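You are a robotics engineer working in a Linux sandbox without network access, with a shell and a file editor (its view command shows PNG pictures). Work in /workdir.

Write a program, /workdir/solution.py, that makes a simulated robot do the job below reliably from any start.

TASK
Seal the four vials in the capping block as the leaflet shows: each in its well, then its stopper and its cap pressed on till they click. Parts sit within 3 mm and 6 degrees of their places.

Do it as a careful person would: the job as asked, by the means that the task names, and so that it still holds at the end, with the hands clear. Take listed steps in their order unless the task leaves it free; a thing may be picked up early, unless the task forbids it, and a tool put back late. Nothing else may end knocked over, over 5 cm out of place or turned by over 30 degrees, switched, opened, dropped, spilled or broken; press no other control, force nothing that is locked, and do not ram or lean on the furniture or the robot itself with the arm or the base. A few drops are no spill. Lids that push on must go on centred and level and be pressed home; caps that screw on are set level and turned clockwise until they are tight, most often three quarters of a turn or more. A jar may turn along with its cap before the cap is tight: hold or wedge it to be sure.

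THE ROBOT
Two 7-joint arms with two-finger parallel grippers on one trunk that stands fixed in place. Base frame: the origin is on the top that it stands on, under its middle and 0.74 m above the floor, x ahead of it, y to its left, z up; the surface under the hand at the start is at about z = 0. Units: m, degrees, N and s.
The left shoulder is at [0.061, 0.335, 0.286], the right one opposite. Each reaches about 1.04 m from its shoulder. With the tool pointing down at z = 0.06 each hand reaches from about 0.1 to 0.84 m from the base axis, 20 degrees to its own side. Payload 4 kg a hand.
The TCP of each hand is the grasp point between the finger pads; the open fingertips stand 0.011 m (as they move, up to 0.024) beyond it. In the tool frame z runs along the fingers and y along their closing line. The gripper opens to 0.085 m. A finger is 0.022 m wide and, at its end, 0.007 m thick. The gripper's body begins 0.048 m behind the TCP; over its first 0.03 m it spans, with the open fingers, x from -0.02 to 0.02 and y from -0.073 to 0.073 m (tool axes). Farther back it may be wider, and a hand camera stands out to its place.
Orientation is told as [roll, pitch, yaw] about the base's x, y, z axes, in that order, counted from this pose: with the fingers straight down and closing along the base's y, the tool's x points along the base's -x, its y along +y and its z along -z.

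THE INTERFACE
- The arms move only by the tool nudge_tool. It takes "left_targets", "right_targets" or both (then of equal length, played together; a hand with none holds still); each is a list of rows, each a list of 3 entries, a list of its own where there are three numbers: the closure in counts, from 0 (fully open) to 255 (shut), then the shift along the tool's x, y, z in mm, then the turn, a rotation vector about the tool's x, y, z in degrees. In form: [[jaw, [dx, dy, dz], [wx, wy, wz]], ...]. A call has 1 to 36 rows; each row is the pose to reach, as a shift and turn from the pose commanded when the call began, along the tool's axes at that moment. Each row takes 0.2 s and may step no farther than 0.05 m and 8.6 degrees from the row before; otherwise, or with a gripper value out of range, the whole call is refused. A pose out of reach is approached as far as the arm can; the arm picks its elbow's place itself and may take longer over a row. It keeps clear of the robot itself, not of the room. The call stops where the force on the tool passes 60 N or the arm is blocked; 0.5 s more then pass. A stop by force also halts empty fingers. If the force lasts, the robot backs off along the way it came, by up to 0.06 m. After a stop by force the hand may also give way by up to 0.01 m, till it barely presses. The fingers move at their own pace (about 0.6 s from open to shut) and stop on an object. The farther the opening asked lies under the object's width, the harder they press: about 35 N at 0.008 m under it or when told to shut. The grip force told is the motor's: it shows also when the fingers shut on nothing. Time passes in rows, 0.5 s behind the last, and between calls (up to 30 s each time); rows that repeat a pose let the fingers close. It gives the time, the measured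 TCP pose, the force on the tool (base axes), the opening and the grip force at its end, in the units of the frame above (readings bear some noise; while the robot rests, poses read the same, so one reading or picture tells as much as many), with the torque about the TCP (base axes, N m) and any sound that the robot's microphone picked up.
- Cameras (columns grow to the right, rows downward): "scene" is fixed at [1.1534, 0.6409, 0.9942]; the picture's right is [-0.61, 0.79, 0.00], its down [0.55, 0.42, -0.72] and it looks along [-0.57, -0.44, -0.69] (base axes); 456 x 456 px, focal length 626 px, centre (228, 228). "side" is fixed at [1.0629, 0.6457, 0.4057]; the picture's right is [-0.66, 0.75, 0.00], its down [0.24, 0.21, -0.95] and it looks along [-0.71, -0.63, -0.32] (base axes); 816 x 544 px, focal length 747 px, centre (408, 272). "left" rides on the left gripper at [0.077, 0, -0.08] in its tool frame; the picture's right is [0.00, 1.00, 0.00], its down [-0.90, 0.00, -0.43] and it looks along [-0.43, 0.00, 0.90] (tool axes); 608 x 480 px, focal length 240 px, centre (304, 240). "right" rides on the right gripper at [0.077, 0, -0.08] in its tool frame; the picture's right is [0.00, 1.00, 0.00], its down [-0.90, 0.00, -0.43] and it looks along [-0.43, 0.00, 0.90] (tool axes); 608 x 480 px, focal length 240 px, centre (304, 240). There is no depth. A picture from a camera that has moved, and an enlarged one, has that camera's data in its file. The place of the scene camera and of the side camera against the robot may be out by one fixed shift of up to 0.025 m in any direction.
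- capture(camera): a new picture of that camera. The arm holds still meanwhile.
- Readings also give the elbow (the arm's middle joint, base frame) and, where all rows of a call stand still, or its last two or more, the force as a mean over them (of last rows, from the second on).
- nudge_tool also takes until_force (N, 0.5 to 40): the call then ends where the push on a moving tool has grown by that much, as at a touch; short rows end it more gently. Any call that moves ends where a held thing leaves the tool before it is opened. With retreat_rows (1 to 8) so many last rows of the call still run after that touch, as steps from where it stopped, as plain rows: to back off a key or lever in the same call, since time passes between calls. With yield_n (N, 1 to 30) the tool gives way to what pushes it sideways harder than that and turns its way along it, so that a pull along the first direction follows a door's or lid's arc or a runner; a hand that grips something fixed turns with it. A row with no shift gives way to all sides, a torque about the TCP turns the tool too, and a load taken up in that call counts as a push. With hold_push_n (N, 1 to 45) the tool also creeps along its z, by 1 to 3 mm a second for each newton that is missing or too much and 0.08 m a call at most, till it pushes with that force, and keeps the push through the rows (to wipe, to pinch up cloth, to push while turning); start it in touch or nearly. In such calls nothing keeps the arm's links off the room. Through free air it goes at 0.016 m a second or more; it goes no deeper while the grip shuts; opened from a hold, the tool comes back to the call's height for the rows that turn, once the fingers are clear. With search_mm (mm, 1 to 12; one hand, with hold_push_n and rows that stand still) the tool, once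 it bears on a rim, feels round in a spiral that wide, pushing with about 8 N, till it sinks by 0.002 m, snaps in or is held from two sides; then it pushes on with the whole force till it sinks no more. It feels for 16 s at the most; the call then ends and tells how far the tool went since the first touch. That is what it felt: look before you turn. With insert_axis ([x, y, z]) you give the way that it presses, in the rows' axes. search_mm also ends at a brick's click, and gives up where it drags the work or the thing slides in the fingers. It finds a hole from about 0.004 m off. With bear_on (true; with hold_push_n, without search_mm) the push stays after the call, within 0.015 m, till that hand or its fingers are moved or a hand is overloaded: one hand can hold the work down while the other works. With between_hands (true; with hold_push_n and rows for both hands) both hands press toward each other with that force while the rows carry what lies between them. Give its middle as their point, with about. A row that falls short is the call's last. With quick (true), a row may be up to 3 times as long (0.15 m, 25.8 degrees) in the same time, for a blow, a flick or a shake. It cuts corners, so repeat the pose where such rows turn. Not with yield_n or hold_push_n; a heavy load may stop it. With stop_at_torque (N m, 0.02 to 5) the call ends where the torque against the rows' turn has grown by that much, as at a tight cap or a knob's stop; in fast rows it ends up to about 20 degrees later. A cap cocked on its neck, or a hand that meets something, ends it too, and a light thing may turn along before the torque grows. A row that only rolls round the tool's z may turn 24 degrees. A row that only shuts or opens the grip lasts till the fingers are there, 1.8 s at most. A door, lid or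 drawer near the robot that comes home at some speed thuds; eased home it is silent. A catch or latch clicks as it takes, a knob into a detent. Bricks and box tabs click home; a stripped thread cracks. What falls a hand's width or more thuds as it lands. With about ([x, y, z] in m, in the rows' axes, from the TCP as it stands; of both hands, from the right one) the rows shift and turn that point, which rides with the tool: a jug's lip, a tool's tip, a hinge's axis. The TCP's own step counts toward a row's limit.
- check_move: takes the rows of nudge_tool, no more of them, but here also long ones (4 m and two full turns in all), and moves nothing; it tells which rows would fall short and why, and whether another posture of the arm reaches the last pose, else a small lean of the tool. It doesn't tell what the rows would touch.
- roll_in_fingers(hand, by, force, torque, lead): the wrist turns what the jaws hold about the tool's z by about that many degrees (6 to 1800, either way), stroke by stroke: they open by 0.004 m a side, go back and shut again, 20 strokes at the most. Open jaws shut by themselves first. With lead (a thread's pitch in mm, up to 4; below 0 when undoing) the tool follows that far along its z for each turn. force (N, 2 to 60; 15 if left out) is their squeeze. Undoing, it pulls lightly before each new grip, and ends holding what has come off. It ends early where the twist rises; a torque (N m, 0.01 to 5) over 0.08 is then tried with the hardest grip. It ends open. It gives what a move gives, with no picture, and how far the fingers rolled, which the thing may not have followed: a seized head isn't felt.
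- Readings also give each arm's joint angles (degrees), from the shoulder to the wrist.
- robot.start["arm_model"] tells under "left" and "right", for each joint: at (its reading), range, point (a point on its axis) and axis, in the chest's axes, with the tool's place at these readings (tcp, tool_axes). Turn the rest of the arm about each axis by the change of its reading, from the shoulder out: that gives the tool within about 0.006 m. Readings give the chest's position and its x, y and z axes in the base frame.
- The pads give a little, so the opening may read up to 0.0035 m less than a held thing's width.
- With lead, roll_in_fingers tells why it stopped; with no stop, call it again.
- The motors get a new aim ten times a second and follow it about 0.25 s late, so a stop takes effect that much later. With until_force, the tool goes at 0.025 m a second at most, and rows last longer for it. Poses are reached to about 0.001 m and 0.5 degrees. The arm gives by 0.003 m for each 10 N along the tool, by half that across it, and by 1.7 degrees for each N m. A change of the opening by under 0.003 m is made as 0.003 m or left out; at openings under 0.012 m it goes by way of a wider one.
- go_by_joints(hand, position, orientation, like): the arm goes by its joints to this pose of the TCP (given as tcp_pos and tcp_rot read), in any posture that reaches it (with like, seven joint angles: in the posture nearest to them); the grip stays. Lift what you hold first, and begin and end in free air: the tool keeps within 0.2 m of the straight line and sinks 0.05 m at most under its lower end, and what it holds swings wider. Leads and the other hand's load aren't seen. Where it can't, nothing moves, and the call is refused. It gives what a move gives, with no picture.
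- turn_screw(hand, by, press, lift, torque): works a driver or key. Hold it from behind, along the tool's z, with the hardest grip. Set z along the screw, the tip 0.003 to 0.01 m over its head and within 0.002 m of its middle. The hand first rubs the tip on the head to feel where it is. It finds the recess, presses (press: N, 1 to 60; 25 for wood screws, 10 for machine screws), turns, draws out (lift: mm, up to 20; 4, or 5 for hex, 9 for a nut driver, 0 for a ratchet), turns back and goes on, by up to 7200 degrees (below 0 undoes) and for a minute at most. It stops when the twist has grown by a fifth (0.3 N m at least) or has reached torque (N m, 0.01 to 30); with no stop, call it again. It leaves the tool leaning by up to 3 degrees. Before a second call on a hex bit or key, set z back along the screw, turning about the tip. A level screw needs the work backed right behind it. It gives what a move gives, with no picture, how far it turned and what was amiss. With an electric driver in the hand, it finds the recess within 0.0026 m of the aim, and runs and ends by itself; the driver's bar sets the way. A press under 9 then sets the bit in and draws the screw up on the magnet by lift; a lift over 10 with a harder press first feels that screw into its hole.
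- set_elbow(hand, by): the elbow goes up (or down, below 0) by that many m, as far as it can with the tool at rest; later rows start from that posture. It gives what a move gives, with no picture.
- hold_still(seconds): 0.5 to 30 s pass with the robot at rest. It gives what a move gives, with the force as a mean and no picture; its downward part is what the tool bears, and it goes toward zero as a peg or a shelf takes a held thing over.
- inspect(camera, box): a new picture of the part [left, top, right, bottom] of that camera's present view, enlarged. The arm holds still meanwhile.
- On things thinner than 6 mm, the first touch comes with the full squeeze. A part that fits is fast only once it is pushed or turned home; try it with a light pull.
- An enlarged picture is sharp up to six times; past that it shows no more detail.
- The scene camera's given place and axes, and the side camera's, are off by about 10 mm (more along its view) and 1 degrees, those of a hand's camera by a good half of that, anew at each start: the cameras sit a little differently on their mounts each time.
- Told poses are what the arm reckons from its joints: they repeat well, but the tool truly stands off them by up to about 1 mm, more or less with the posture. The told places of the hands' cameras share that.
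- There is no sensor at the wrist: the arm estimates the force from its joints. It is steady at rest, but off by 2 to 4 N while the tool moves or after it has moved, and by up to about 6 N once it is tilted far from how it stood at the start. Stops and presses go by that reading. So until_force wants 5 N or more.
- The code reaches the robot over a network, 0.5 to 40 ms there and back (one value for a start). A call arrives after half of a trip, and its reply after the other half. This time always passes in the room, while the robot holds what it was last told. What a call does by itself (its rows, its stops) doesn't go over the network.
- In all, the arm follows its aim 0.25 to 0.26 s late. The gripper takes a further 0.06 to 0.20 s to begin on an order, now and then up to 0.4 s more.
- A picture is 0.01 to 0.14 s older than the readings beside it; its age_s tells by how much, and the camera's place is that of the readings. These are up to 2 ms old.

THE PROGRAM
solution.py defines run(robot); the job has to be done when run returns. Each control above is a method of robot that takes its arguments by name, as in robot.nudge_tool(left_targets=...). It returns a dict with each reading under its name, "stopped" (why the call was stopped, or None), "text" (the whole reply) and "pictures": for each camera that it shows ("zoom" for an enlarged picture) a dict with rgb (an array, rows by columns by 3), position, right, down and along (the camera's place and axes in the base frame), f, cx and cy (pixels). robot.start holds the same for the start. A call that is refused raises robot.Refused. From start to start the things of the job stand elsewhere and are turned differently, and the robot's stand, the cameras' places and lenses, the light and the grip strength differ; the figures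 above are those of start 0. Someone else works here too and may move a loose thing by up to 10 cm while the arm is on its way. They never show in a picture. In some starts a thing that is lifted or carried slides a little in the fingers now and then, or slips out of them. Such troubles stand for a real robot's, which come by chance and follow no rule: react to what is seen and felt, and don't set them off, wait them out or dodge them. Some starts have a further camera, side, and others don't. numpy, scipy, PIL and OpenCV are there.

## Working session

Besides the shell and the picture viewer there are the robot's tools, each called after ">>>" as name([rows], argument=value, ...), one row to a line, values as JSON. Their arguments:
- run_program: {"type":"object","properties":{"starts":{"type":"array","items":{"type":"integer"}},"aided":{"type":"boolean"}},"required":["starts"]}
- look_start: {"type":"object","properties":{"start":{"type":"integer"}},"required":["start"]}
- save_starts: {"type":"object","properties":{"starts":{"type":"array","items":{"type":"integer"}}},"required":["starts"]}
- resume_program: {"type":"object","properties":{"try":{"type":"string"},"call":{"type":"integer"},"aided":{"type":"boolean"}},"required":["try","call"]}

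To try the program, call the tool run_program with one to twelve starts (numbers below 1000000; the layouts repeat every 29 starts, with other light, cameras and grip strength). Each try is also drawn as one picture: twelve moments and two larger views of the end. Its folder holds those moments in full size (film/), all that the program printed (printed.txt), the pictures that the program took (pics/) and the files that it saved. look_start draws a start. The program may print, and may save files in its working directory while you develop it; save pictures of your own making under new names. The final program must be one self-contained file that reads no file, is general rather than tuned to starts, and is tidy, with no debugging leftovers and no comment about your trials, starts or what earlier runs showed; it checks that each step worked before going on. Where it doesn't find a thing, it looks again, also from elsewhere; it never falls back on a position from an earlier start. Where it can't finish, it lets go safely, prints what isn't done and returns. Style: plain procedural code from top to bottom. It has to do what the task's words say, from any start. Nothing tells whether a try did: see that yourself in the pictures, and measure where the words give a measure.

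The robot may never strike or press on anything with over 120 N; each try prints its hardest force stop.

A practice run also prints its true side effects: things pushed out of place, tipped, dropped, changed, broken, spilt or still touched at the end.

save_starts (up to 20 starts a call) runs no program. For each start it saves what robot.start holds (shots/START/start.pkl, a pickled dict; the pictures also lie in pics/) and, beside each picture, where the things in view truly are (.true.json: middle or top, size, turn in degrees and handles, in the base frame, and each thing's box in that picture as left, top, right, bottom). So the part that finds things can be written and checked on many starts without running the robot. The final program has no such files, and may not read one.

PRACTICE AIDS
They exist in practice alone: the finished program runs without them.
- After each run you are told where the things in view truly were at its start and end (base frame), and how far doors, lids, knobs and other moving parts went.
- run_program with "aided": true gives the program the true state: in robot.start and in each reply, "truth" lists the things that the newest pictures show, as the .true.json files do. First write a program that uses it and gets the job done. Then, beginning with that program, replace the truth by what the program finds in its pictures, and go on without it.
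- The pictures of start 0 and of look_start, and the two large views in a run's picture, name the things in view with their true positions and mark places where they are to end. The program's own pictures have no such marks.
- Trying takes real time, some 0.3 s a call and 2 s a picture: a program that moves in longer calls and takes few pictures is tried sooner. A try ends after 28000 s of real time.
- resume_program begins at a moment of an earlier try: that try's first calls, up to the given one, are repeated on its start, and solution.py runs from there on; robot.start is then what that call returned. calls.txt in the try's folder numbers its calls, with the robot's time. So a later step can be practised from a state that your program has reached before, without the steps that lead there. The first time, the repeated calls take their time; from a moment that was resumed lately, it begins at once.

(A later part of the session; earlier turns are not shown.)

```bash
cd /workdir && cat src/d2.py src/e_job.py
```

```text
# ---------------------------------------------------------------- seeing what has fallen

def paint_of(view, kind):
    """Where a view stands out from the ground in the colour of a kind of part, from 0 to 1."""
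    look = LOOKS[kind]
    trait = view['colours'] @ look.get('paint', look['trait'])
    ground = cv2.resize(ndimage.median_filter(trait[::12, ::12], 15), trait.shape[::-1])
    r, g, b = np.moveaxis(np.exp(view['colours']), -1, 0)
    hue, (low, high) = (g - b) / np.maximum(r - b, 1), look['hue'] if stage_of(kind) else ANY
    return np.clip(2 * (trait - ground) - 1.2, 0, 1) * (hue > low - 0.05) * (hue < high + 0.05)


def blotches(view, kind):
    """Sightings of patches in a part's colour and about its size that no known thing accounts for."""
    radius, sightings = PARTS[kind]['radius'], []
    patches = cv2.morphologyEx(np.uint8(paint_of(view, kind) > 0.5), cv2.MORPH_CLOSE, np.ones((9, 9)))
    _, _, stats, middles = cv2.connectedComponentsWithStats(patches)
    for area, pixel in zip(stats[1:, cv2.CC_STAT_AREA], middles[1:]):
        point = np.r_[on_level(view, pixel, 0.7 * radius), 0.7 * radius]
        size = area * (np.linalg.norm(point - view['place']) / view['f']) ** 2 / radius ** 2
        if 0.7 < size < 14 and in_sight(view, point) and not hidden(view['place'], point):
            sightings.append(dict(view=view, kind=kind, z=point[2], pixel=pixel, blur=0.005))
    return sightings


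def likeness(view, paint, kind, middle, up):
    """How well the paint in a view matches a part with its middle at a point and its axis along up, from 0 to 1."""
    part, look = PARTS[kind], LOOKS[kind]
    bands = [z for _, z, _ in look.get('bands', ())]
    radii, heights = np.array(part['profile']).T
    cuts = np.unique([*heights, *bands])
    circles = np.interp(cuts, heights, radii)[:, None, None] * spokes(16) + (cuts[:, None, None] - part['height'] / 2) * UP
    pixels = project(view, middle + circles @ frame_about(up))
    left, top = np.maximum(pixels.min((0, 1)).astype(int) - 8, 0)
    right, bottom = np.maximum(pixels.max((0, 1)).astype(int) + 9, 0)
    seen = paint[top:bottom, left:right]
    if not seen.size:
        return 0
    drawn, centres = np.zeros(seen.shape, np.uint8), (cuts[1:] + cuts[:-1]) / 2
    for k in np.argsort(-np.abs((view['place'] - middle) @ up + part['height'] / 2 - centres)):
        corners = cv2.convexHull(np.int32(16 * (pixels[k:k + 2].reshape(-1, 2) - [left, top])))
        cv2.fillConvexPoly(drawn, corners, 255 * look.get('painted', (1,))[np.searchsorted(bands, centres[k])], cv2.LINE_AA, 4)
    shared = np.minimum(drawn / 255, seen).sum()
    return shared / max(drawn.sum() / 255 + seen.sum() - shared, 1)


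def fit_pose(views, kind, near):
    """The place and axis with which a part, standing or lying, fits some views best, and how well it fits."""
    paints = [paint_of(view, kind) for view in views]

    def axis(lean, heading):
        return turn_z(heading) @ turn_y(lean) @ UP

    def misfit(x, lean):
        middle = np.r_[near + x[:2] / 1000, middle_height(kind, lean)]
        return -np.mean([likeness(*pair, kind, middle, axis(lean, 3 * x[2])) for pair in zip(views, paints)])

    fits = []
    for lean, heading in [(0, 0), *((90, heading) for heading in range(0, 120, 10))]:
        start = min((np.array([x, y, heading]) for x in range(-24, 25, 8) for y in range(-24, 25, 8)),
                    key=lambda x: misfit(x, lean))
        best = minimize(misfit, start, (lean,), 'Nelder-Mead',
                        options=dict(initial_simplex=start + 4 * np.eye(4, 3), xatol=0.3, fatol=0.003))
        fits.append((near + best.x[:2] / 1000, axis(lean, 3 * best.x[2]), -best.fun))
    log('fits', [round(f[2], 2) for f in fits])
    return max(fits, key=lambda fit: fit[2])


def hollowness(view, kind, at):
    """By how much the top of a stopper or cap is darker toward its rim, as it is when the part lies upside down."""
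    top, radius = np.r_[at, PARTS[kind]['height'] - 0.004], PARTS[kind]['radius']
    middle, rim = (sample(view, top + share * radius * spokes(24)) @ PALE for share in (0.3, 0.75))
    return np.median(middle) - np.median(rim)


# ---------------------------------------------------------------- finding things

def missing_kinds():
    """The kinds of which fewer parts are known on the bench than the wells still need."""
    kinds = []
    for kind, part in PARTS.items():
        needed = sum(ring == part['ring'] and done <= stage_of(kind) for (_, ring), done in zip(WELLS, state['done']))
        known = sum(thing['kind'] == kind for thing in state['parts'] + [*filter(None, state['load'].values())])
        kinds += [kind] * (needed - known)
    return kinds


def extend_work_area(places):
    state['ground'] += places
    state['area'] = ConvexHull(state['ground']).equations


def add_part(kind, at, up=UP):
    """Enter a part on the bench, with the radius and the height of a post that encloses it."""
    radius, height = PARTS[kind]['radius'], PARTS[kind]['height']
    size = (radius, height) if abs(up[2]) > 0.99 else (np.hypot(radius, height / 2), 2 * radius)
    state['parts'].append(dict(kind=kind, at=at, up=up, size=size, cost=None))
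    return state['parts'][-1]


def remove_part(part):
    state['parts'] = [p for p in state['parts'] if p is not part]


def vacant(at):
    """Whether a place on the bench is taken by nothing that is known."""
    return gap_to_block(np.r_[at, 0]) > 0.008 and all(np.hypot(*(at - p['at'])) > 0.025 for p in state['parts'])


def take_stock(sightings, views):
    """Enter the block and the missing parts where several views agree on them. Tells whether all is known."""
    groups = [g for g in gather(sightings, 0.008) if len(g['seen']) > 1]
    block, wells = block_among(groups)
    if len(wells) > 2:
        if state['block'] is not None:
            block[2] = state['block'][2] + wrap(2 * (block[2] - state['block'][2])) / 2
        state.update(block=block, block_found=True)
        extend_work_area([block[:2] + turn_z(block[2])[:2, :2] @ (BLOCK_HALF * corner)
                          for corner in itertools.product((-1, 1), repeat=2)])
    if not state['block_found']:
        return False
    for group in groups:
        if group['kind'] in missing_kinds() and vacant(group['at']) and convincing(group, views):
            extend_work_area([add_part(group['kind'], group['at'])['at']])
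    log('stock', state['block'], [(p['kind'], p['at']) for p in state['parts']], missing_kinds())
    return not missing_kinds()


def turned_views(robot, hand, swing, out):
    """Views from one place high over the bench, with the hand turned all the way round."""
    sense = 1 if to_polar(hand, state['pose'][hand])[3] > 0 else -1
    for turn in sense * np.arange(150, -151, -60):
        if travel(robot, hand, from_polar(hand, [swing, out, HIGH_Z, turn, 0]), None if state['load'][hand] else 0):
            yield snapshot(robot, hand)


def close_views(robot, hand, point):
    """Views of a point from close by, each from another side."""
    eyes = []
    for pose in vantages(hand, point):
        eye = pose[:3] + axes_of(pose) @ CAMERA_PLACE
        if all(np.linalg.norm(eye - before) > 0.09 for before in eyes):
            eyes.append(eye)
            if travel(robot, hand, pose, 0):
                yield snapshot(robot, hand)


def lookouts(stops, near):
    """The stops of both hands as (hand, swing, distance), the nearest to a place first."""
    found = [(hand, swing * SIDE[hand], out) for hand in HANDS for swing, out in stops]
    return sorted(found, key=lambda s: np.hypot(*(from_polar(s[0], [*s[1:], 0, 0, 0])[:2] - near)))


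def survey(robot):
    """Find the block and the twelve parts, and learn from the same views how the cameras sit."""
    swing, out = FIRST_STOP
    for hand in HANDS:
        rise(robot, hand, HIGH_Z)
    for hand in 2 * sorted(HANDS, key=lambda h: -SIDE[h] * state['pose'][h][1]):
        untwist(robot, hand)
        turn = 150 if to_polar(hand, state['pose'][hand])[3] > 0 else -150
        travel(robot, hand, from_polar(hand, [swing * SIDE[hand], out, HIGH_Z, turn, 0]), 0)
    state['overview'] = [view for hand in HANDS for view in turned_views(robot, hand, swing * SIDE[hand], out)]
    sightings = [s for view in state['overview'] for s in spot(view, LOOKS)]
    calibrate(HANDS, sightings, (0.035, 0.015, 0.008))
    centre = np.median([g['at'] for g in gather(sightings, 0.008) if len(g['seen']) > 1] or [[0.3, 0]], 0)
    stops = lookouts(OTHER_STOPS, centre)
    while not take_stock(sightings, state['overview']):
        if not stops:
            raise Stuck('not found: ' + ', '.join(missing_kinds() if state['block_found'] else ['the block']))
        hand, swing, out = stops.pop(0)
        take_turn(robot, hand)
        views = list(turned_views(robot, hand, swing, out))
        state['overview'] += views
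        sightings += [s for view in views for s in spot(view, LOOKS)]
        calibrate(HANDS, sightings, (0.025, 0.012, 0.008))
        state.update(parts=[], ground=[np.zeros(2)], block=None, block_found=False)
    for hand in sorted(HANDS, key=lambda h: -np.hypot(*(BASE[h] - state['block'][:2]))):
        tune_camera(robot, hand, sightings)


def tune_camera(robot, hand, sightings):
    """Refine a camera's mount from four close views of the block, each with the hand turned another way."""
    take_turn(robot, hand)
    sense = 1 if to_polar(hand, state['pose'][hand])[3] > 0 else -1
    places = [well_place(index) for index in range(4)] + [p['at'] for p in state['parts']]
    close = []
    for index, turn in enumerate(sense * np.array([135, 45, -45, -135])):
        polar = [[*to_polar(hand, np.r_[at, 0, 0, 0])[:2], z, turn + more, 0]
                 for at in places for z in (0.16, 0.21) for more in (-20, 0, 20)]
        poses = from_polar(hand, polar)
        cost = (risk(*survey_poses(hand, poses, 0), least=0.02) + 5 * poses[:, 2]
                + 8 * np.linalg.norm(poses[:, :2] - well_place((1, 0, 3, 2)[index]), axis=1))
        if np.isfinite(cost.min()) and travel(robot, hand, poses[cost.argmin()], 0):
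            close += spot(snapshot(robot, hand), LOOKS)
    if close:
        calibrate((hand,), sightings + close, (0.012, 0.005))
    log('mount', hand, len(close), state['mount'][hand])


def examine(robot, kind, near, seen_standing):
    """Look at a place from several sides, and enter a part of a kind if one rests there. Tells whether one does."""
    point, unknown = np.r_[near, 0.01], dict(at=near, size=(0.05, PARTS[kind]['height']))
    state['parts'].append(unknown)
    hand = min(HANDS, key=lambda h: (len(vantages(h, point)) < 20, h != state['active']))
    take_turn(robot, hand)
    views = list(itertools.islice(close_views(robot, hand, point), 3))
    remove_part(unknown)
    at, up, fit = fit_pose(views, kind, near) if views else (near, UP, 0)
    log('note', 'examined', kind, near, at, up, fit, seen_standing, len(views))
    if fit < 0.68:
        at, up = near, UP
    if not (vacant(at) and (seen_standing or fit >= 0.68)):
        return False
    if stage_of(kind) and up[2] > 0.5 and any(hollowness(view, kind, at) > 0.1 for view in views):
        up = -UP
    extend_work_area([add_part(kind, at, up)['at']])
    return True


def search(robot, hand, near, dropped=False):
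    """Look again for the block or a part that has gone from a place: first from above it, then from elsewhere.

    A part that was dropped, or is not seen standing, is examined closely, as it may have fallen over."""
    swing, out = to_polar(hand, np.r_[near, 0, 0, 0])[:2]
    stops = [(hand, swing, np.clip(out, 0.3, 0.55)), *lookouts((FIRST_STOP, *OTHER_STOPS), near)]
    kinds = missing_kinds() if state['block_found'] else RING_KINDS
    sightings, views, examined = [], [], []
    for looker, swing, out in [stop for stop in stops if not state['load'][other(stop[0])]][:7]:
        take_turn(robot, looker)
        for view in turned_views(robot, looker, swing, out):
            views.append(view)
            sightings += spot(view, kinds)
            if not dropped and take_stock(sightings, views):
                return
        if not state['block_found']:
            continue
        patches = gather([s for view in views for s in blotches(view, kinds[0])], 0.025)
        patches.sort(key=lambda g: np.hypot(*(g['at'] - near)) + 0.5 / len(g['seen']))
        leads = [(g['at'], True) for g in gather(sightings, 0.008) if convincing(g, views)]
        leads += [(g['at'], False) for g in patches if len(g['seen']) > 1 and np.hypot(*(g['at'] - near)) < 0.45
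                  and all(np.hypot(*(g['at'] - before)) > 0.02 for before in examined)]
        for at, seen_standing in [lead for lead in leads if vacant(lead[0])][:4]:
            examined.append(at)
            if examine(robot, kinds[0], at, seen_standing):
                return
    raise Stuck('not found again: the %s' % (kinds[0] if state['block_found'] else 'block'))


def sight_part(view, part):
    """Correct the place of a part by a close view. Tells whether the part is still there."""
    for group in gather(spot(view, [part['kind']], 0.32), 0.005):
        if np.hypot(*(group['at'] - part['at'])) < 0.008:
            log('pick', part['kind'], part['at'], group['at'])
            part['at'] = group['at']
            return True
    log('pick', part['kind'], part['at'], None)
    return False


# ---------------------------------------------------------------- taking and placing

def holds(hand):
    load = state['load'][hand]
    return load is not None and abs(width(hand) - load['span']) < 0.004


def pick(robot, plan):
    """From the look pose, take the part and lift it. Tells whether the fingers closed on it."""
    hand, part, kind = plan['hand'], plan['part'], plan['part']['kind']
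    height = PARTS[kind]['height']
    if not hidden_from(state['pose'][hand], np.r_[part['at'], height]) and not sight_part(snapshot(robot, hand), part):
        return False
    _, above, down = stations(kind, part['at'], 0, height, plan['take'], plan['tilt'])
    shift_to(robot, hand, above)
    if not hidden_from(above, np.r_[part['at'], height]):
        at, fit = pinpoint(snapshot(robot, hand), kind, part['at'], 0.003)
        log('again', (at - part['at']) * 1000, fit)
        if fit < 0.3 or np.hypot(*(at - part['at'])) > 0.0025:
            return False
    shift_to(robot, hand, down, 0.006, until_force=12)
    if miss(hand, down)[0] < 0.003:
        set_fingers(robot, hand, open_for(kind, -0.004))
        state['load'][hand] = load_at(kind, np.r_[part['at'], 0], UP, *tool(hand))
    if not holds(hand):
        let_go(robot, hand, kind, above[2])
        return False
    if hidden_from(down, np.r_[part['at'], height]):
        shift_to(robot, hand, above, 0.012)
    sense_slide(snapshot(robot, hand))
    shift_to(robot, hand, above, 0.012)
    return True


def let_go(robot, hand, kind, height):
    """Open the fingers and rise straight to a height."""
    state['load'][hand] = None
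    set_fingers(robot, hand, max(open_for(kind, 0.005), width(hand)))
    rise(robot, hand, height, 0.02)


def set_down_here(robot, hand):
    """Lower the held part straight down till it bears, however it sits in the fingers, and let go of it."""
    start = state['pose'][hand]
    shift_to(robot, hand, raised(start, -start[2]), 0.005, until_force=7)
    let_go(robot, hand, state['load'][hand]['kind'], start[2])


def lower(robot, hand, at, seat, view):
    """From the look pose, lower the held part till it bears. Tells how far its foot then is above the seat's floor."""
    load, look = state['load'][hand], state['pose'][hand]
    if not sense_slide(view):
        return np.inf
    hover = pose_with(np.r_[at, seat[1] + 0.008], load['foot'], *look[3:])
    shift_to(robot, hand, raised(hover, max(look[2] - hover[2], 0)))
    shift_to(robot, hand, hover, 0.02)
    for _ in range(3):
        if not holds(hand):
            return np.inf
        free = shift_to(robot, hand, pose_with(np.r_[at, seat[0] - 0.0015], load['foot'], *look[3:]), 0.004,
                        until_force=7)
        doubtful = free or foot_height(hand) - seat[0] > 0.002
        if holds(hand) and doubtful and not sense_slide(snapshot(robot, hand)):
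            return np.inf
        log('lower', hand, (foot_height(hand) - seat[0]) * 1000)
        if not free or foot_height(hand) - seat[0] < 0.001:
            break
    return foot_height(hand) - seat[0]


def foot_height(hand):
    place, axes = tool(hand)
    return (place + axes @ state['load'][hand]['foot'])[2]


def carry(robot, plan, at, seat):
    """Bring the held part to the look pose over a place, at the planned yaw or else another."""
    hand, kind = plan['hand'], plan['part']['kind']
    ways = approaches(hand, kind, at, *seat, plan['tilt'], True)
    planned = [yaw for _, yaw in ways if abs(wrap(yaw - plan['put'])) < 1]
    for yaw in planned + [yaw for _, yaw in ways[::3][:5]]:
        look, above, down = stations(kind, at, *seat, yaw, plan['tilt'])
        if not holds(hand) or travel(robot, hand, look, None, (above, down)):
            return holds(hand)
    return False


def set_on_bench(robot, plan, at):
    """Set the held part down on the bench. Tells whether it stands there."""
    hand, kind = plan['hand'], plan['part']['kind']
    if not carry(robot, plan, at, (0, PARTS[kind]['height'])):
        return False
    look = state['pose'][hand]
    if lower(robot, hand, at, (0, 0.01), snapshot(robot, hand)) < 0.008 and holds(hand):
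        let_go(robot, hand, kind, look[2])
        add_part(kind, at)
        return True
    if holds(hand):
        shift_to(robot, hand, stations(kind, at, 0, PARTS[kind]['height'], *look[3:])[1], 0.02)
        set_down_here(robot, hand)
    return False


def set_in_well(robot, plan):
    """Set the held part in its place in a well and let go of it. Tells whether it sits there."""
    hand, well, kind = plan['hand'], plan['well'], plan['part']['kind']
    tries, play = (1, 0.0035) if stage_of(kind) else (2, 0.008)
    for _ in range(4):
        if not tries or not carry(robot, plan, well_place(well), plan['seat']):
            return False
        look, view = state['pose'][hand], snapshot(robot, hand)
        at = find_well(view, well)
        if at is None:
            state['block_found'] = False
            search(robot, hand, state['block'][:2])
            continue
        state['block'][:2] += at - well_place(well)
        top = find_top(view, kind_for(well, stage_of(kind) - 1), at) if stage_of(kind) else None
        plan['target'], state['clicks'], tries = at if top is None else top, 0, tries - 1
        height = lower(robot, hand, plan['target'], plan['seat'], view)
        slipped = not holds(hand)
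        if slipped or height < play:
            let_go(robot, hand, kind, look[2])
            return not slipped or find_top(snapshot(robot, hand), kind, plan['target']) is not None
        rise(robot, hand, look[2], 0.02)
    return False


def press(robot, plan):
    """Press a stopper or a cap home with the shut fingertips. Tells whether it clicked."""
    hand, kind = plan['hand'], plan['part']['kind']
    look, top = state['pose'][hand], plan['seat'][0] + PARTS[kind]['height']
    tip = np.array([-0.011 * np.sign(plan['tilt']), 0, fingertip(0)])
    touch = pose_with(np.r_[plan['target'], top], tip, *look[3:])
    set_fingers(robot, hand, 0)
    for force in (26, 34, 40):
        shift_to(robot, hand, raised(touch, 0.005))
        met_nothing = shift_to(robot, hand, raised(touch, -0.03), 0.003, until_force=force)
        log('pressed', hand, (state['pose'][hand][2] - touch[2]) * 1000, state['clicks'])
        if state['clicks'] or met_nothing:
            break
    shift_to(robot, hand, look, 0.02)
    return state['clicks'] > 0


# ---------------------------------------------------------------- standing up what has fallen

def turn_over(robot, hand, load, take, put):
    """From above a fallen part, take it and set it down in another pose; if that cannot be reached, where it was."""
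    kind = load['kind']
    shift_to(robot, hand, take, 0.008, until_force=12)
    if miss(hand, take)[0] < 0.004:
        set_fingers(robot, hand, open_for(kind, -0.009))
    if 0.55 < width(hand) / load['span'] < 1.1:
        state['load'][hand] = dict(load, span=width(hand))
        shift_to(robot, hand, raised(take, 0.07), 0.012)
    for down in (put, take):
        if holds(hand) and travel(robot, hand, raised(down, 0.07), None, (down,)):
            shift_to(robot, hand, raised(down, 0.02), 0.02)
            shift_to(robot, hand, raised(down, -0.004), 0.004, until_force=7)
            break
    else:
        if holds(hand):
            raise Stuck('no way to set the %s down' % kind)
    let_go(robot, hand, kind, state['pose'][hand][2] + 0.07)


def stand_up(robot, fallen):
    """Bring a fallen part a step nearer to standing upright, and see how it rests then."""
    kind, part = fallen['kind'], PARTS[fallen['kind']]
    spots = [fallen['at'], *free_spots(part['radius'] + 0.01)]
    ways = sorted((way for at in spots for way in tumbles(fallen, at)), key=lambda way: way[0])
    log('tumbles', kind, fallen['at'], fallen['up'], len(spots), [way[0] for way in ways[:3]])
    foot = np.r_[fallen['at'], middle_height(kind, lean_of(fallen))] - fallen['up'] * part['height'] / 2
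    for _, hand, take, put in ways[:40]:
        load = load_at(kind, foot, fallen['up'], take[:3], axes_of(take))
        if not routes(hand, raised(take, 0.07), raised(put, 0.07), load['span'], load, parking(other(hand))):
            continue
        take_turn(robot, hand)
        if travel(robot, hand, raised(take, 0.07), open_for(kind, 0.01), (take,)):
            log('tumble', hand, take, put)
            remove_part(fallen)
            turn_over(robot, hand, load, take, put)
            search(robot, hand, state['pose'][hand][:2], dropped=True)
            # On its rim a cap looks alike either way round, but the hand knows how it was left.
            found = state['parts'][-1]
            if stage_of(kind) and abs(found['up'][2]) < 0.5 and found['up'] @ axes_of(put) @ load['up'] < 0:
                found['up'] = -found['up']
            return
    raise Stuck('no way to stand the fallen %s up' % kind)


# ---------------------------------------------------------------- the job

def perform(robot, plan):
    """Carry out one transfer. Tells whether it got as far as the part, so that the plans have to be made anew."""
    hand, part, well, kind = plan['hand'], plan['part'], plan['well'], plan['part']['kind']
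    take, put, ways = carries(plan)
    if not ways:
        return False
    log('plan', kind, part['at'], well, hand, plan['tilt'], plan['take'], plan['put'], plan['cost'], plan['target'])
    take_turn(robot, hand)
    top, there = np.r_[part['at'], PARTS[kind]['height']], True
    if hidden_from(take[0], top):
        there = any(sight_part(view, part) for view in itertools.islice(close_views(robot, hand, top), 2))
    if there and not (travel(robot, hand, take[0], open_for(kind, 0.008), take[1:])
                      and any(controller_accepts(robot, hand, np.array([take[0], *way, *put])) for way in ways[:3])):
        return False
    state['failures'].append((part['at'], (hand, plan['tilt'])))
    remove_part(part)
    if not (there and pick(robot, plan)):
        search(robot, hand, part['at'])
    elif not (set_on_bench(robot, plan, plan['target']) if well is None else set_in_well(robot, plan)):
        put_back(robot, plan)
    elif well is not None and (not stage_of(kind) or press(robot, plan)):
        state['done'][well] += 1
    elif well is not None:
        print('The %s did not click; it may have fallen off.' % kind)
        search(robot, hand, plan['target'], dropped=True)
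    return True


def put_back(robot, plan):
    """After a transfer that went wrong, set the part back on the bench, or find it if it has slipped out."""
    hand, part = plan['hand'], plan['part']
    if set_on_bench(robot, dict(plan, put=plan['take']), part['at']):
        return
    if holds(hand):
        raise Stuck('no way to set the %s down' % part['kind'])
    place = tool(hand)[0]
    let_go(robot, hand, part['kind'], place[2] + 0.03)
    search(robot, hand, place[:2], dropped=True)


def plans():
    """All that could be done next, the most pressing first: awkward parts are moved while there is room."""
    for part in state['parts']:
        if part['cost'] is None:
            part['cost'] = cost_in_its_turn(part, part['at'])
        if part['cost'] > 4.5:
            yield from [t for t in relays(part) if t['cost'] < part['cost']][:8]
    due = [part for part in state['parts'] if stage_of(part['kind']) == min(state['done'])]
    yield from sorted((t for part in due for t in deliveries(part)), key=lambda t: t['cost'])[:40]
    yield from sorted((t for part in due for t in relays(part)), key=lambda t: t['cost'])[:40]


def withdraw(robot):
    """Set down whatever is still held, and take both hands clear."""
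    for hand in HANDS:
        if holds(hand):
            set_down_here(robot, hand)
        state['load'][hand] = None
    for hand in sorted(HANDS, key=lambda h: h != state['active']):
        if miss(hand, parking(hand))[0] > 0.02 and not travel(robot, hand, parking(hand)):
            rise(robot, hand, 0.2)


def seal_vials(robot):
    survey(robot)
    for _ in range(40):
        if min(state['done']) == len(ROLES):
            return
        fallen = [part for part in state['parts'] if lean_of(part) > 10]
        if fallen:
            stand_up(robot, fallen[0])
        elif not any(perform(robot, plan) for plan in plans()):
            raise Stuck('no way to bring a %s to its well' % ROLES[min(state['done'])])


def run(robot):
    state.update(reading=robot.start, aim={}, pose={}, active=None, clicks=0, opening=dict.fromkeys(HANDS, 0.085),
                 load=dict.fromkeys(HANDS), mount=dict.fromkeys(HANDS, np.zeros(7)),
                 block=None, block_found=False, parts=[], done=[0] * 4, ground=[np.zeros(2)],
                 failures=[], bumps=[])
    for hand in HANDS:
        adopt_measured_pose(hand)
    for step in (seal_vials, withdraw):
        try:
            step(robot)
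        except (Stuck, robot.Refused) as trouble:
            print('Stopped:', trouble)
    for number, done in enumerate(state['done'], 1):
        if done < len(ROLES):
            print('Not done in well %d: %s' % (number, ', '.join(ROLES[done:])))
    if min(state['done']) == len(ROLES):
        print('All four vials are sealed.')
```

```bash
cd /workdir && cat src/c_move.py src/y_log.py; cat an.py sh.sh pm.py pv.py ds.py
```

```text
# ---------------------------------------------------------------- moving

def tool(hand):
    """The measured place and axes of a hand's TCP."""
    reading = state['reading']
    turn = Rotation.from_euler('xyz', reading[hand + '_tcp_rot'], degrees=True).as_matrix()
    return np.array(reading[hand + '_tcp_pos']), turn @ TOOL_DOWN


def width(hand):
    return state['reading'][hand + '_grip_width']


def bumped(hand):
    reading = state['reading']
    return 'force' in str(reading['stopped']) or np.linalg.norm(reading[hand + '_contact_force']) > 14


def adopt_measured_pose(hand):
    place, axes = tool(hand)
    upright = axes @ TOOL_DOWN
    yaw = np.degrees(np.arctan2(-upright[0, 1], upright[1, 1]))
    tilt = np.degrees(np.arctan2(-upright[2, 0], upright[2, 2]))
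    state['aim'][hand], state['pose'][hand] = (place, axes), np.r_[place, yaw, tilt]


def miss(hand, pose):
    """By how many metres and degrees a hand is off a pose."""
    place, axes = tool(hand)
    return np.linalg.norm(place - pose[:3]), np.degrees(Rotation.from_matrix(axes.T @ axes_of(pose)).magnitude())


def rows_for(hand, poses):
    place, axes = state['aim'][hand]
    jaw = int(round(255 * (1 - state['opening'][hand] / 0.085)))
    shifts = 1000 * (poses[:, :3] - place) @ axes
    turns = Rotation.from_matrix(axes.T @ axes_of(poses)).as_rotvec(degrees=True)
    for k in range(1, len(turns)):
        if np.linalg.norm(turns[k] - turns[k - 1]) > 180:
            turns[k] *= 1 - 360 / np.linalg.norm(turns[k])
    return [[jaw, shift.tolist(), turn.tolist()] for shift, turn in zip(shifts, turns)]


def paced(hand, poses, step=0.04):
    """A path cut into rows that are short enough for the tool and for each joint."""
    poses = poses.copy()
    poses[:, 3] = np.unwrap(poses[:, 3], period=360)
    d = np.diff(poses, axis=0)
    effort = np.maximum.reduce([np.linalg.norm(d[:, :3], axis=1) / step, np.hypot(d[:, 3], d[:, 4]) / 8,
                                np.abs(wrap(np.diff(posture(hand, poses)[0], axis=0))).max(1) / 10])
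    total = np.r_[0, np.cumsum(effort + 1e-9)]
    marks = np.linspace(0, total[-1], int(np.ceil(total[-1])) + 1)[1:]
    return np.stack([np.interp(marks, total, column) for column in poses.T], 1)


def send(robot, hand, poses, **options):
    """One call through the poses. Tells whether it ran to its end."""
    reply = robot.nudge_tool(**{hand + '_targets': rows_for(hand, poses)}, **options)
    state['reading'] = reply
    state['clicks'] += 'snap' in str(reply.get('heard'))
    goal, goal_axes = poses[-1], axes_of(poses[-1])
    place, axes = tool(hand)
    off, turned = miss(hand, goal)
    whole = not reply['stopped'] and off < 0.008 and turned < 3
    log('send', hand, goal, len(poses), options, reply)
    if whole:
        # Rows count from the commanded pose, which is not told: keep its estimate near what is measured.
        trust = 0 if options else 0.4
        turn = Rotation.from_rotvec(trust * Rotation.from_matrix(axes @ goal_axes.T).as_rotvec()).as_matrix()
        state['aim'][hand], state['pose'][hand] = (goal[:3] + trust * (place - goal[:3]), turn @ goal_axes), goal
    elif options and turned < 3:
        state['aim'][hand], state['pose'][hand] = (place, goal_axes), np.r_[place, goal[3:]]
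    else:
        adopt_measured_pose(hand)
    return whole


def follow(robot, hand, poses, step=0.04, **options):
    rows = paced(hand, poses, step)
    return all(send(robot, hand, part, **options) for part in np.array_split(rows, int(np.ceil(len(rows) / 21))))


def shift_to(robot, hand, pose, step=0.04, **options):
    start = state['pose'][hand].copy()
    start[3] = pose[3] + wrap(start[3] - pose[3])
    return follow(robot, hand, line(start, pose, 8), step, **options)


def rise(robot, hand, height, step=0.04):
    pose = state['pose'][hand]
    shift_to(robot, hand, raised(pose, max(height - pose[2], 0.001)), step)


def set_fingers(robot, hand, opening):
    state['opening'][hand] = opening
    send(robot, hand, state['pose'][hand][None])


def controller_accepts(robot, hand, poses):
    rows = paced(hand, poses)
    rows = rows[np.unique(np.linspace(0, len(rows) - 1, 30).round().astype(int))]
    text = robot.check_move(**{hand + '_targets': rows_for(hand, rows)})['text']
    log('check', hand, text)
    return 'fall short' not in text


def keep_elbow_up(robot, hand):
    planned = posture(hand, state['pose'][hand])[1]
    if np.linalg.norm(planned - state['reading'][hand + '_elbow']) > 0.09:
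        state['reading'] = robot.set_elbow(hand=hand, by=0.2)
        log('elbow', hand, planned, state['reading'])


def joints_off(hand, pose):
    """The seven joint angles that the plans assume for an untilted pose, and how far the arm's are from them."""
    swing, lean, bend, _, pitch, roll = posture(hand, pose)[0]
    joints = np.array([SIDE[hand] * swing, lean, 0, bend, 0, pitch, -SIDE[hand] * roll])
    return joints, np.abs(joints - state['reading'][hand + '_joint angles'])


def untwist(robot, hand):
    """If the arm has got into another posture than the plans assume, bring it back. Tells whether it moved."""
    pose = state['pose'][hand]
    log('joints', hand, np.array(state['reading'][hand + '_joint angles']), joints_off(hand, pose)[0])
    if joints_off(hand, pose)[1][[0, 1, 2, 6]].max() < 50:
        return False
    rise(robot, hand, HIGH_Z + 0.04)
    if state['pose'][hand][2] > HIGH_Z:
        goal = from_polar(hand, [0, 0.33, HIGH_Z + 0.04, np.clip(to_polar(hand, pose)[3], -120, 120), 0])
        try:
            state['reading'] = robot.go_by_joints(hand=hand, position=goal[:3].tolist(),
                                                  orientation=[0, 0, float(wrap(goal[3]))],
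                                                  like=joints_off(hand, goal)[0].tolist())
        except robot.Refused as refusal:
            print('The %s arm keeps its posture: %s' % (hand, refusal))
        adopt_measured_pose(hand)
        log('untwisted', hand, state['reading']['time_s'], np.array(state['reading'][hand + '_joint angles']))
    return True


def travel(robot, hand, goal, opening=None, onward=()):
    """Go to a pose by the best clear route on which the onward poses stay in reach. Tells whether it arrived."""
    if opening is not None:
        state['opening'][hand] = opening
    for _ in range(3):
        room = max(state['opening'][hand], width(hand))
        ways = routes(hand, state['pose'][hand], goal, room, state['load'][hand])[:4]
        way = next((w for _, w in ways if controller_accepts(robot, hand, np.array([*w, *onward]))), None)
        if way is None and not (ways and untwist(robot, hand)):
            return False
        arrived = way is not None and follow(robot, hand, way)
        if state['load'][hand] and not holds(hand):
            return False
        if way is not None and bumped(hand):
            state['bumps'].append((state['pose'][hand][:2], 0.04, state['pose'][hand][2] + 0.03))
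            log('note', 'bump', state['pose'][hand])
            rise(robot, hand, HIGH_Z, 0.02)
            return False
        keep_elbow_up(robot, hand)
        if arrived:
            return True
    return False


def take_turn(robot, hand):
    """Park the other arm, so that this one has the bench to itself."""
    idle = other(hand)
    if miss(idle, parking(idle))[0] > 0.02 and not travel(robot, idle, parking(idle), 0):
        raise Stuck('the %s arm found no way to its parking place' % idle)
    state['active'] = hand



import pickle,traceback,time
NAME={'large clear vial':'clear vial','small amber vial':'amber vial','orange vial stopper':'orange stopper','black vial stopper':'black stopper','blue vial cap':'blue cap','red vial cap':'red cap'}
REC=[]; LINES=[]; TRUTH=[None]
np.set_printoptions(precision=3,suppress=True,linewidth=250)
def fmt(x):
    if isinstance(x,(float,np.floating)): return '%.2f'%x
    if isinstance(x,(list,tuple)): return '['+' '.join(fmt(y) for y in x)+']'
    if isinstance(x,np.ndarray): return np.array2string(x,precision=3 if x.size and np.abs(x).max()<1 else 2).replace('\n','')
    return str(x)
def log(kind,*a):
    if kind=='send':
        hand,pose,n,opt,r=a; p,ax=tool(hand); q=posture(hand,pose)
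        LINES.append('%6.1f %s n%d %s -> %s err %s F%s w%.4f g%.0f elb%.3f %s %s'%(r['time_s'],hand[0],n,opt or '',pose.round(3),((p-pose[:3])*1000).round(1),r[hand+'_contact_force'],r[hand+'_grip_width'],r[hand+'_gripper_force'],np.linalg.norm(q[1]-r[hand+'_elbow']),r['stopped'] or '',r.get('heard') or ''))
    elif kind=='check':
        if 'fall short' in a[1]: LINES.append('   check '+a[1][a[1].find('('):][:120])
    elif kind=='elbow': LINES.append('   elbow '+fmt([a[1],a[2][a[0]+'_elbow']]))
    elif kind=='shot':
        h=a[0]; LINES.append('   shot %d'%len(REC))
        REC.append(dict(hand=h,tool=tool(h),width=width(h),truth=TRUTH[0],pos=a[1]['position'],poses=dict(state['pose']),done=list(state['done']),mount=dict(state['mount']),load=state['load'][h] and dict(state['load'][h]),block=None if state['block'] is None else state['block'].copy(),parts=[(p.get('kind'),p['at']) for p in state['parts']]))
    else:
        s=''
        if kind=='inhand' and TRUTH[0]:
            L=state['load'][a[0]]; pl,ax=tool(a[0]); c=[t for t in TRUTH[0] if NAME.get(t['name'])==L['kind']]
            if c:
                t=min(c,key=lambda t:np.linalg.norm(t['centre']-pl)); s=' TRUE %s tilt %s'%((((t['centre']-PARTS[L['kind']]['height']/2*UP-pl)@ax-L['foot'])*1000).round(1),t['tilt'])
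        if kind=='stock': a=(a[0],len(a[1]),a[2])+((a[1],) if len(a[1])==12 else ())
        LINES.append('  %s %s%s'%(kind.upper(),' '.join(fmt(x) for x in a),s))
_run=run
class Spy:
    def __init__(s,r): s.r=r
    def __getattr__(s,n): return getattr(s.r,n)
    def capture(s,**k):
        x=s.r.capture(**k); TRUTH[0]=x.get('truth'); return x
def run(robot):
    t0=time.process_time()
    try: _run(Spy(robot))
    except Exception:
        LINES.append(traceback.format_exc()); print('CRASH',traceback.format_exc()[-100:])
    finally:
        LINES.append('cpu %.0f'%(time.process_time()-t0))
        pickle.dump(REC,open('rec.pkl','wb')); open('log.txt','w').write('\n'.join(LINES))
import sys,re,glob,numpy as np
from collections import Counter
import os; N=int(os.environ.get("N",12))
for run in sorted(r for a in sys.argv[1:] for r in glob.glob('runs/'+a+'*')):
    L=open(run+'/log.txt').read().split('\n'); t=0; plan=''; out=[]; n=0; C=Counter(); shot=''
    for i,l in enumerate(L):
        m=re.match(r'\s*(\d+\.\d) [lr] ',l)
        if m: t=float(m[1])
        s=l.strip(); w=s.split()
        if not w: continue
        f=lambda x:[float(a) for a in re.findall(r'-?\d+\.?\d*(?:e-?\d+)?',x)]
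        bad=None; C[w[0]]+=1
        if w[0]=='shot': shot=w[1]
        if w[0]=='PLAN': n+=1; plan='#%d '%n+re.sub(r'\s+',' ',s[5:])[:62]
        elif w[0]=='PICK' and (s.endswith('None') or np.hypot(*(np.array(f(s)[:2])-f(s)[2:4]))>0.003): bad=s
        elif w[0]=='AGAIN' and (f(s)[2]<0.36 or np.hypot(*f(s)[:2])>1.5): bad=s
        elif w[0]=='INHAND' and 'TRUE' in s and (np.abs(f(s)[3:6]).max()>2 or f(s)[6]>3): bad=s
        elif w[0]=='LOWER' and abs(f(s)[0])>1.6: bad=s
        elif w[0]=='PRESSED' and (f(s)[1]<1 or not -2.2<f(s)[0]<0.8): bad=s
        elif w[0]=='TOP' and (f(s)[2]<0.42 or np.hypot(*f(s)[:2])>1.6): bad=s
        elif w[0] in('UNTWISTED','SLID','Traceback','NOTE'): bad=s[:150]
        elif 'stopped' in l and 'until_force' not in l: bad=re.sub(r'err.*stopped','',s)[:130]
        elif 'stopped' in l and "'until_force': 12" in l: bad='PICK TOUCH '+s[:100]
        elif 'left the tool' in l or 'thud' in l: bad=s[:40]+s[-90:]
        if bad: out.append('  %d s%s L%d %s | %s'%(t,shot,i+1,plan,bad))
    print(run,'plans',n,'checks',C['check'],'stock',C['STOCK'],L[-1]); 
    for o in out[:N]: print(o)
    if len(out)>N: print('  ... %d more'%(len(out)-N))
#!/bin/bash
sed -n "$2,$3p" runs/$1/log.txt | grep -v -E "^   (shot|elbow)" | sed -E "s/stopped in row [0-9]+ \((left|right) hand\): the force[^.]*/STOP/; s/ +/ /g; s/elb[0-9.]+//; s/\{'until_force': ([0-9]+)\}/u\1/" | cut -c1-${4:-150}
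import cv2,glob,sys
from mont import *
# pm.py cols run:shot ...
cols=int(sys.argv[1]); ims=[]
for a in sys.argv[2:]:
    run,k=a.split(':'); run=glob.glob('runs/'+run+'*')[0]
    fs=sorted([f for f in glob.glob(run+'/pics/*.png') if not f.split('/')[-1].startswith('000')],key=lambda f:int(f.split('/')[-1].split('_')[0]))
    ims.append(cv2.imread(fs[int(k)]))
w=min(1600//cols,608)
cv2.imwrite('v/c.png',montage(ims,cols,size=(w,w*480//608),labels=[a[9:] for a in sys.argv[2:]]))
from ds import *
import time,sys
exec(open('src/a_head.py').read()+open('src/a2.py').read()+open('src/b_plan.py').read()+open('src/d_see.py').read()+open('src/d2.py').read())
def view_of(hand,r):
    picture=r['pic']; place,axes=r['tool']
    return dict(hand=hand, colours=log_colours(picture['rgb']), place=place + axes @ CAMERA_PLACE, f=picture['f'],
                axes=np.stack([picture[axis] for axis in ('right', 'down', 'along')], 1).astype(float),
                centre=np.array([picture['cx'], picture['cy']]) - 0.5)
log=lambda *a:None
state['mount']={h:np.zeros(7) for h in HANDS}
np.set_printoptions(precision=3,suppress=True,linewidth=170)
def truths(T):
    out=[]
    for t in T or []:
        if t['name'] in NAME and t['foot_top_z'][0]<0.002: out.append((NAME[t['name']],np.array(t['centre'][:2])))
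        if 'block' in t['name']:
            for o,c in WELLS: out.append((c+' ring',np.array(t['centre'][:2])+o*turn_z(t['yaw'])[:2,0]))
    return out
def truemount(R,h):
    obs=[]
    for r in R:
        if r['hand']==h and r['tag'] in('survey','calib','pick'):
            v=view_of(h,r['pic']); T=truths(r['truth'])
            for k in ('blue cap','red cap','orange stopper','blue ring','red ring'):
                if 'ring' in k and sum(r['done']): continue
                for s,xy in spot(v,k):
                    c=[p for kk,p in T if kk==k and np.hypot(*(p-xy))<0.03]
                    if s>(0.9 if 'ring' not in k else 0.6) and c:
                        z=LOOKS[k]['on'][1]; p,fit=pinpoint(v,k,xy,0.004)
                        obs.append((v,project(v,np.r_[p,z]),np.r_[c[0],z],k))
    def res(m):
        state['mount'][h]=m
        return np.concatenate([project(v,P)-u for v,u,P,k in obs])
    s=least_squares(res,np.zeros(6),loss='soft_l1',f_scale=0.5); e=res(s.x)
    return s.x,np.median(np.abs(e)),len(obs)
import pickle,glob,json,numpy as np,cv2
from dev import loadpic,proj
from mont import montage
from lay import NAME
RUNS=['015_start26','016_start1','016_start2','016_start20','016_start28']
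def load(run):
    R=pickle.load(open('runs/%s/rec.pkl'%run,'rb'))
    fs=[f[:-4] for f in sorted(glob.glob('runs/%s/pics/*.png'%run),key=lambda f:int(f.split('/')[-1].split('_')[0])) if not f.split('/')[-1].startswith('000') and 'scene' not in f]
    assert len(fs)==len(R),(len(fs),len(R))
    for r,f in zip(R,fs):
        r['pic']=loadpic(f); r['file']=f
        assert np.abs(r['pic']['position']-r['pos']).max()<1e-3
    return R
```

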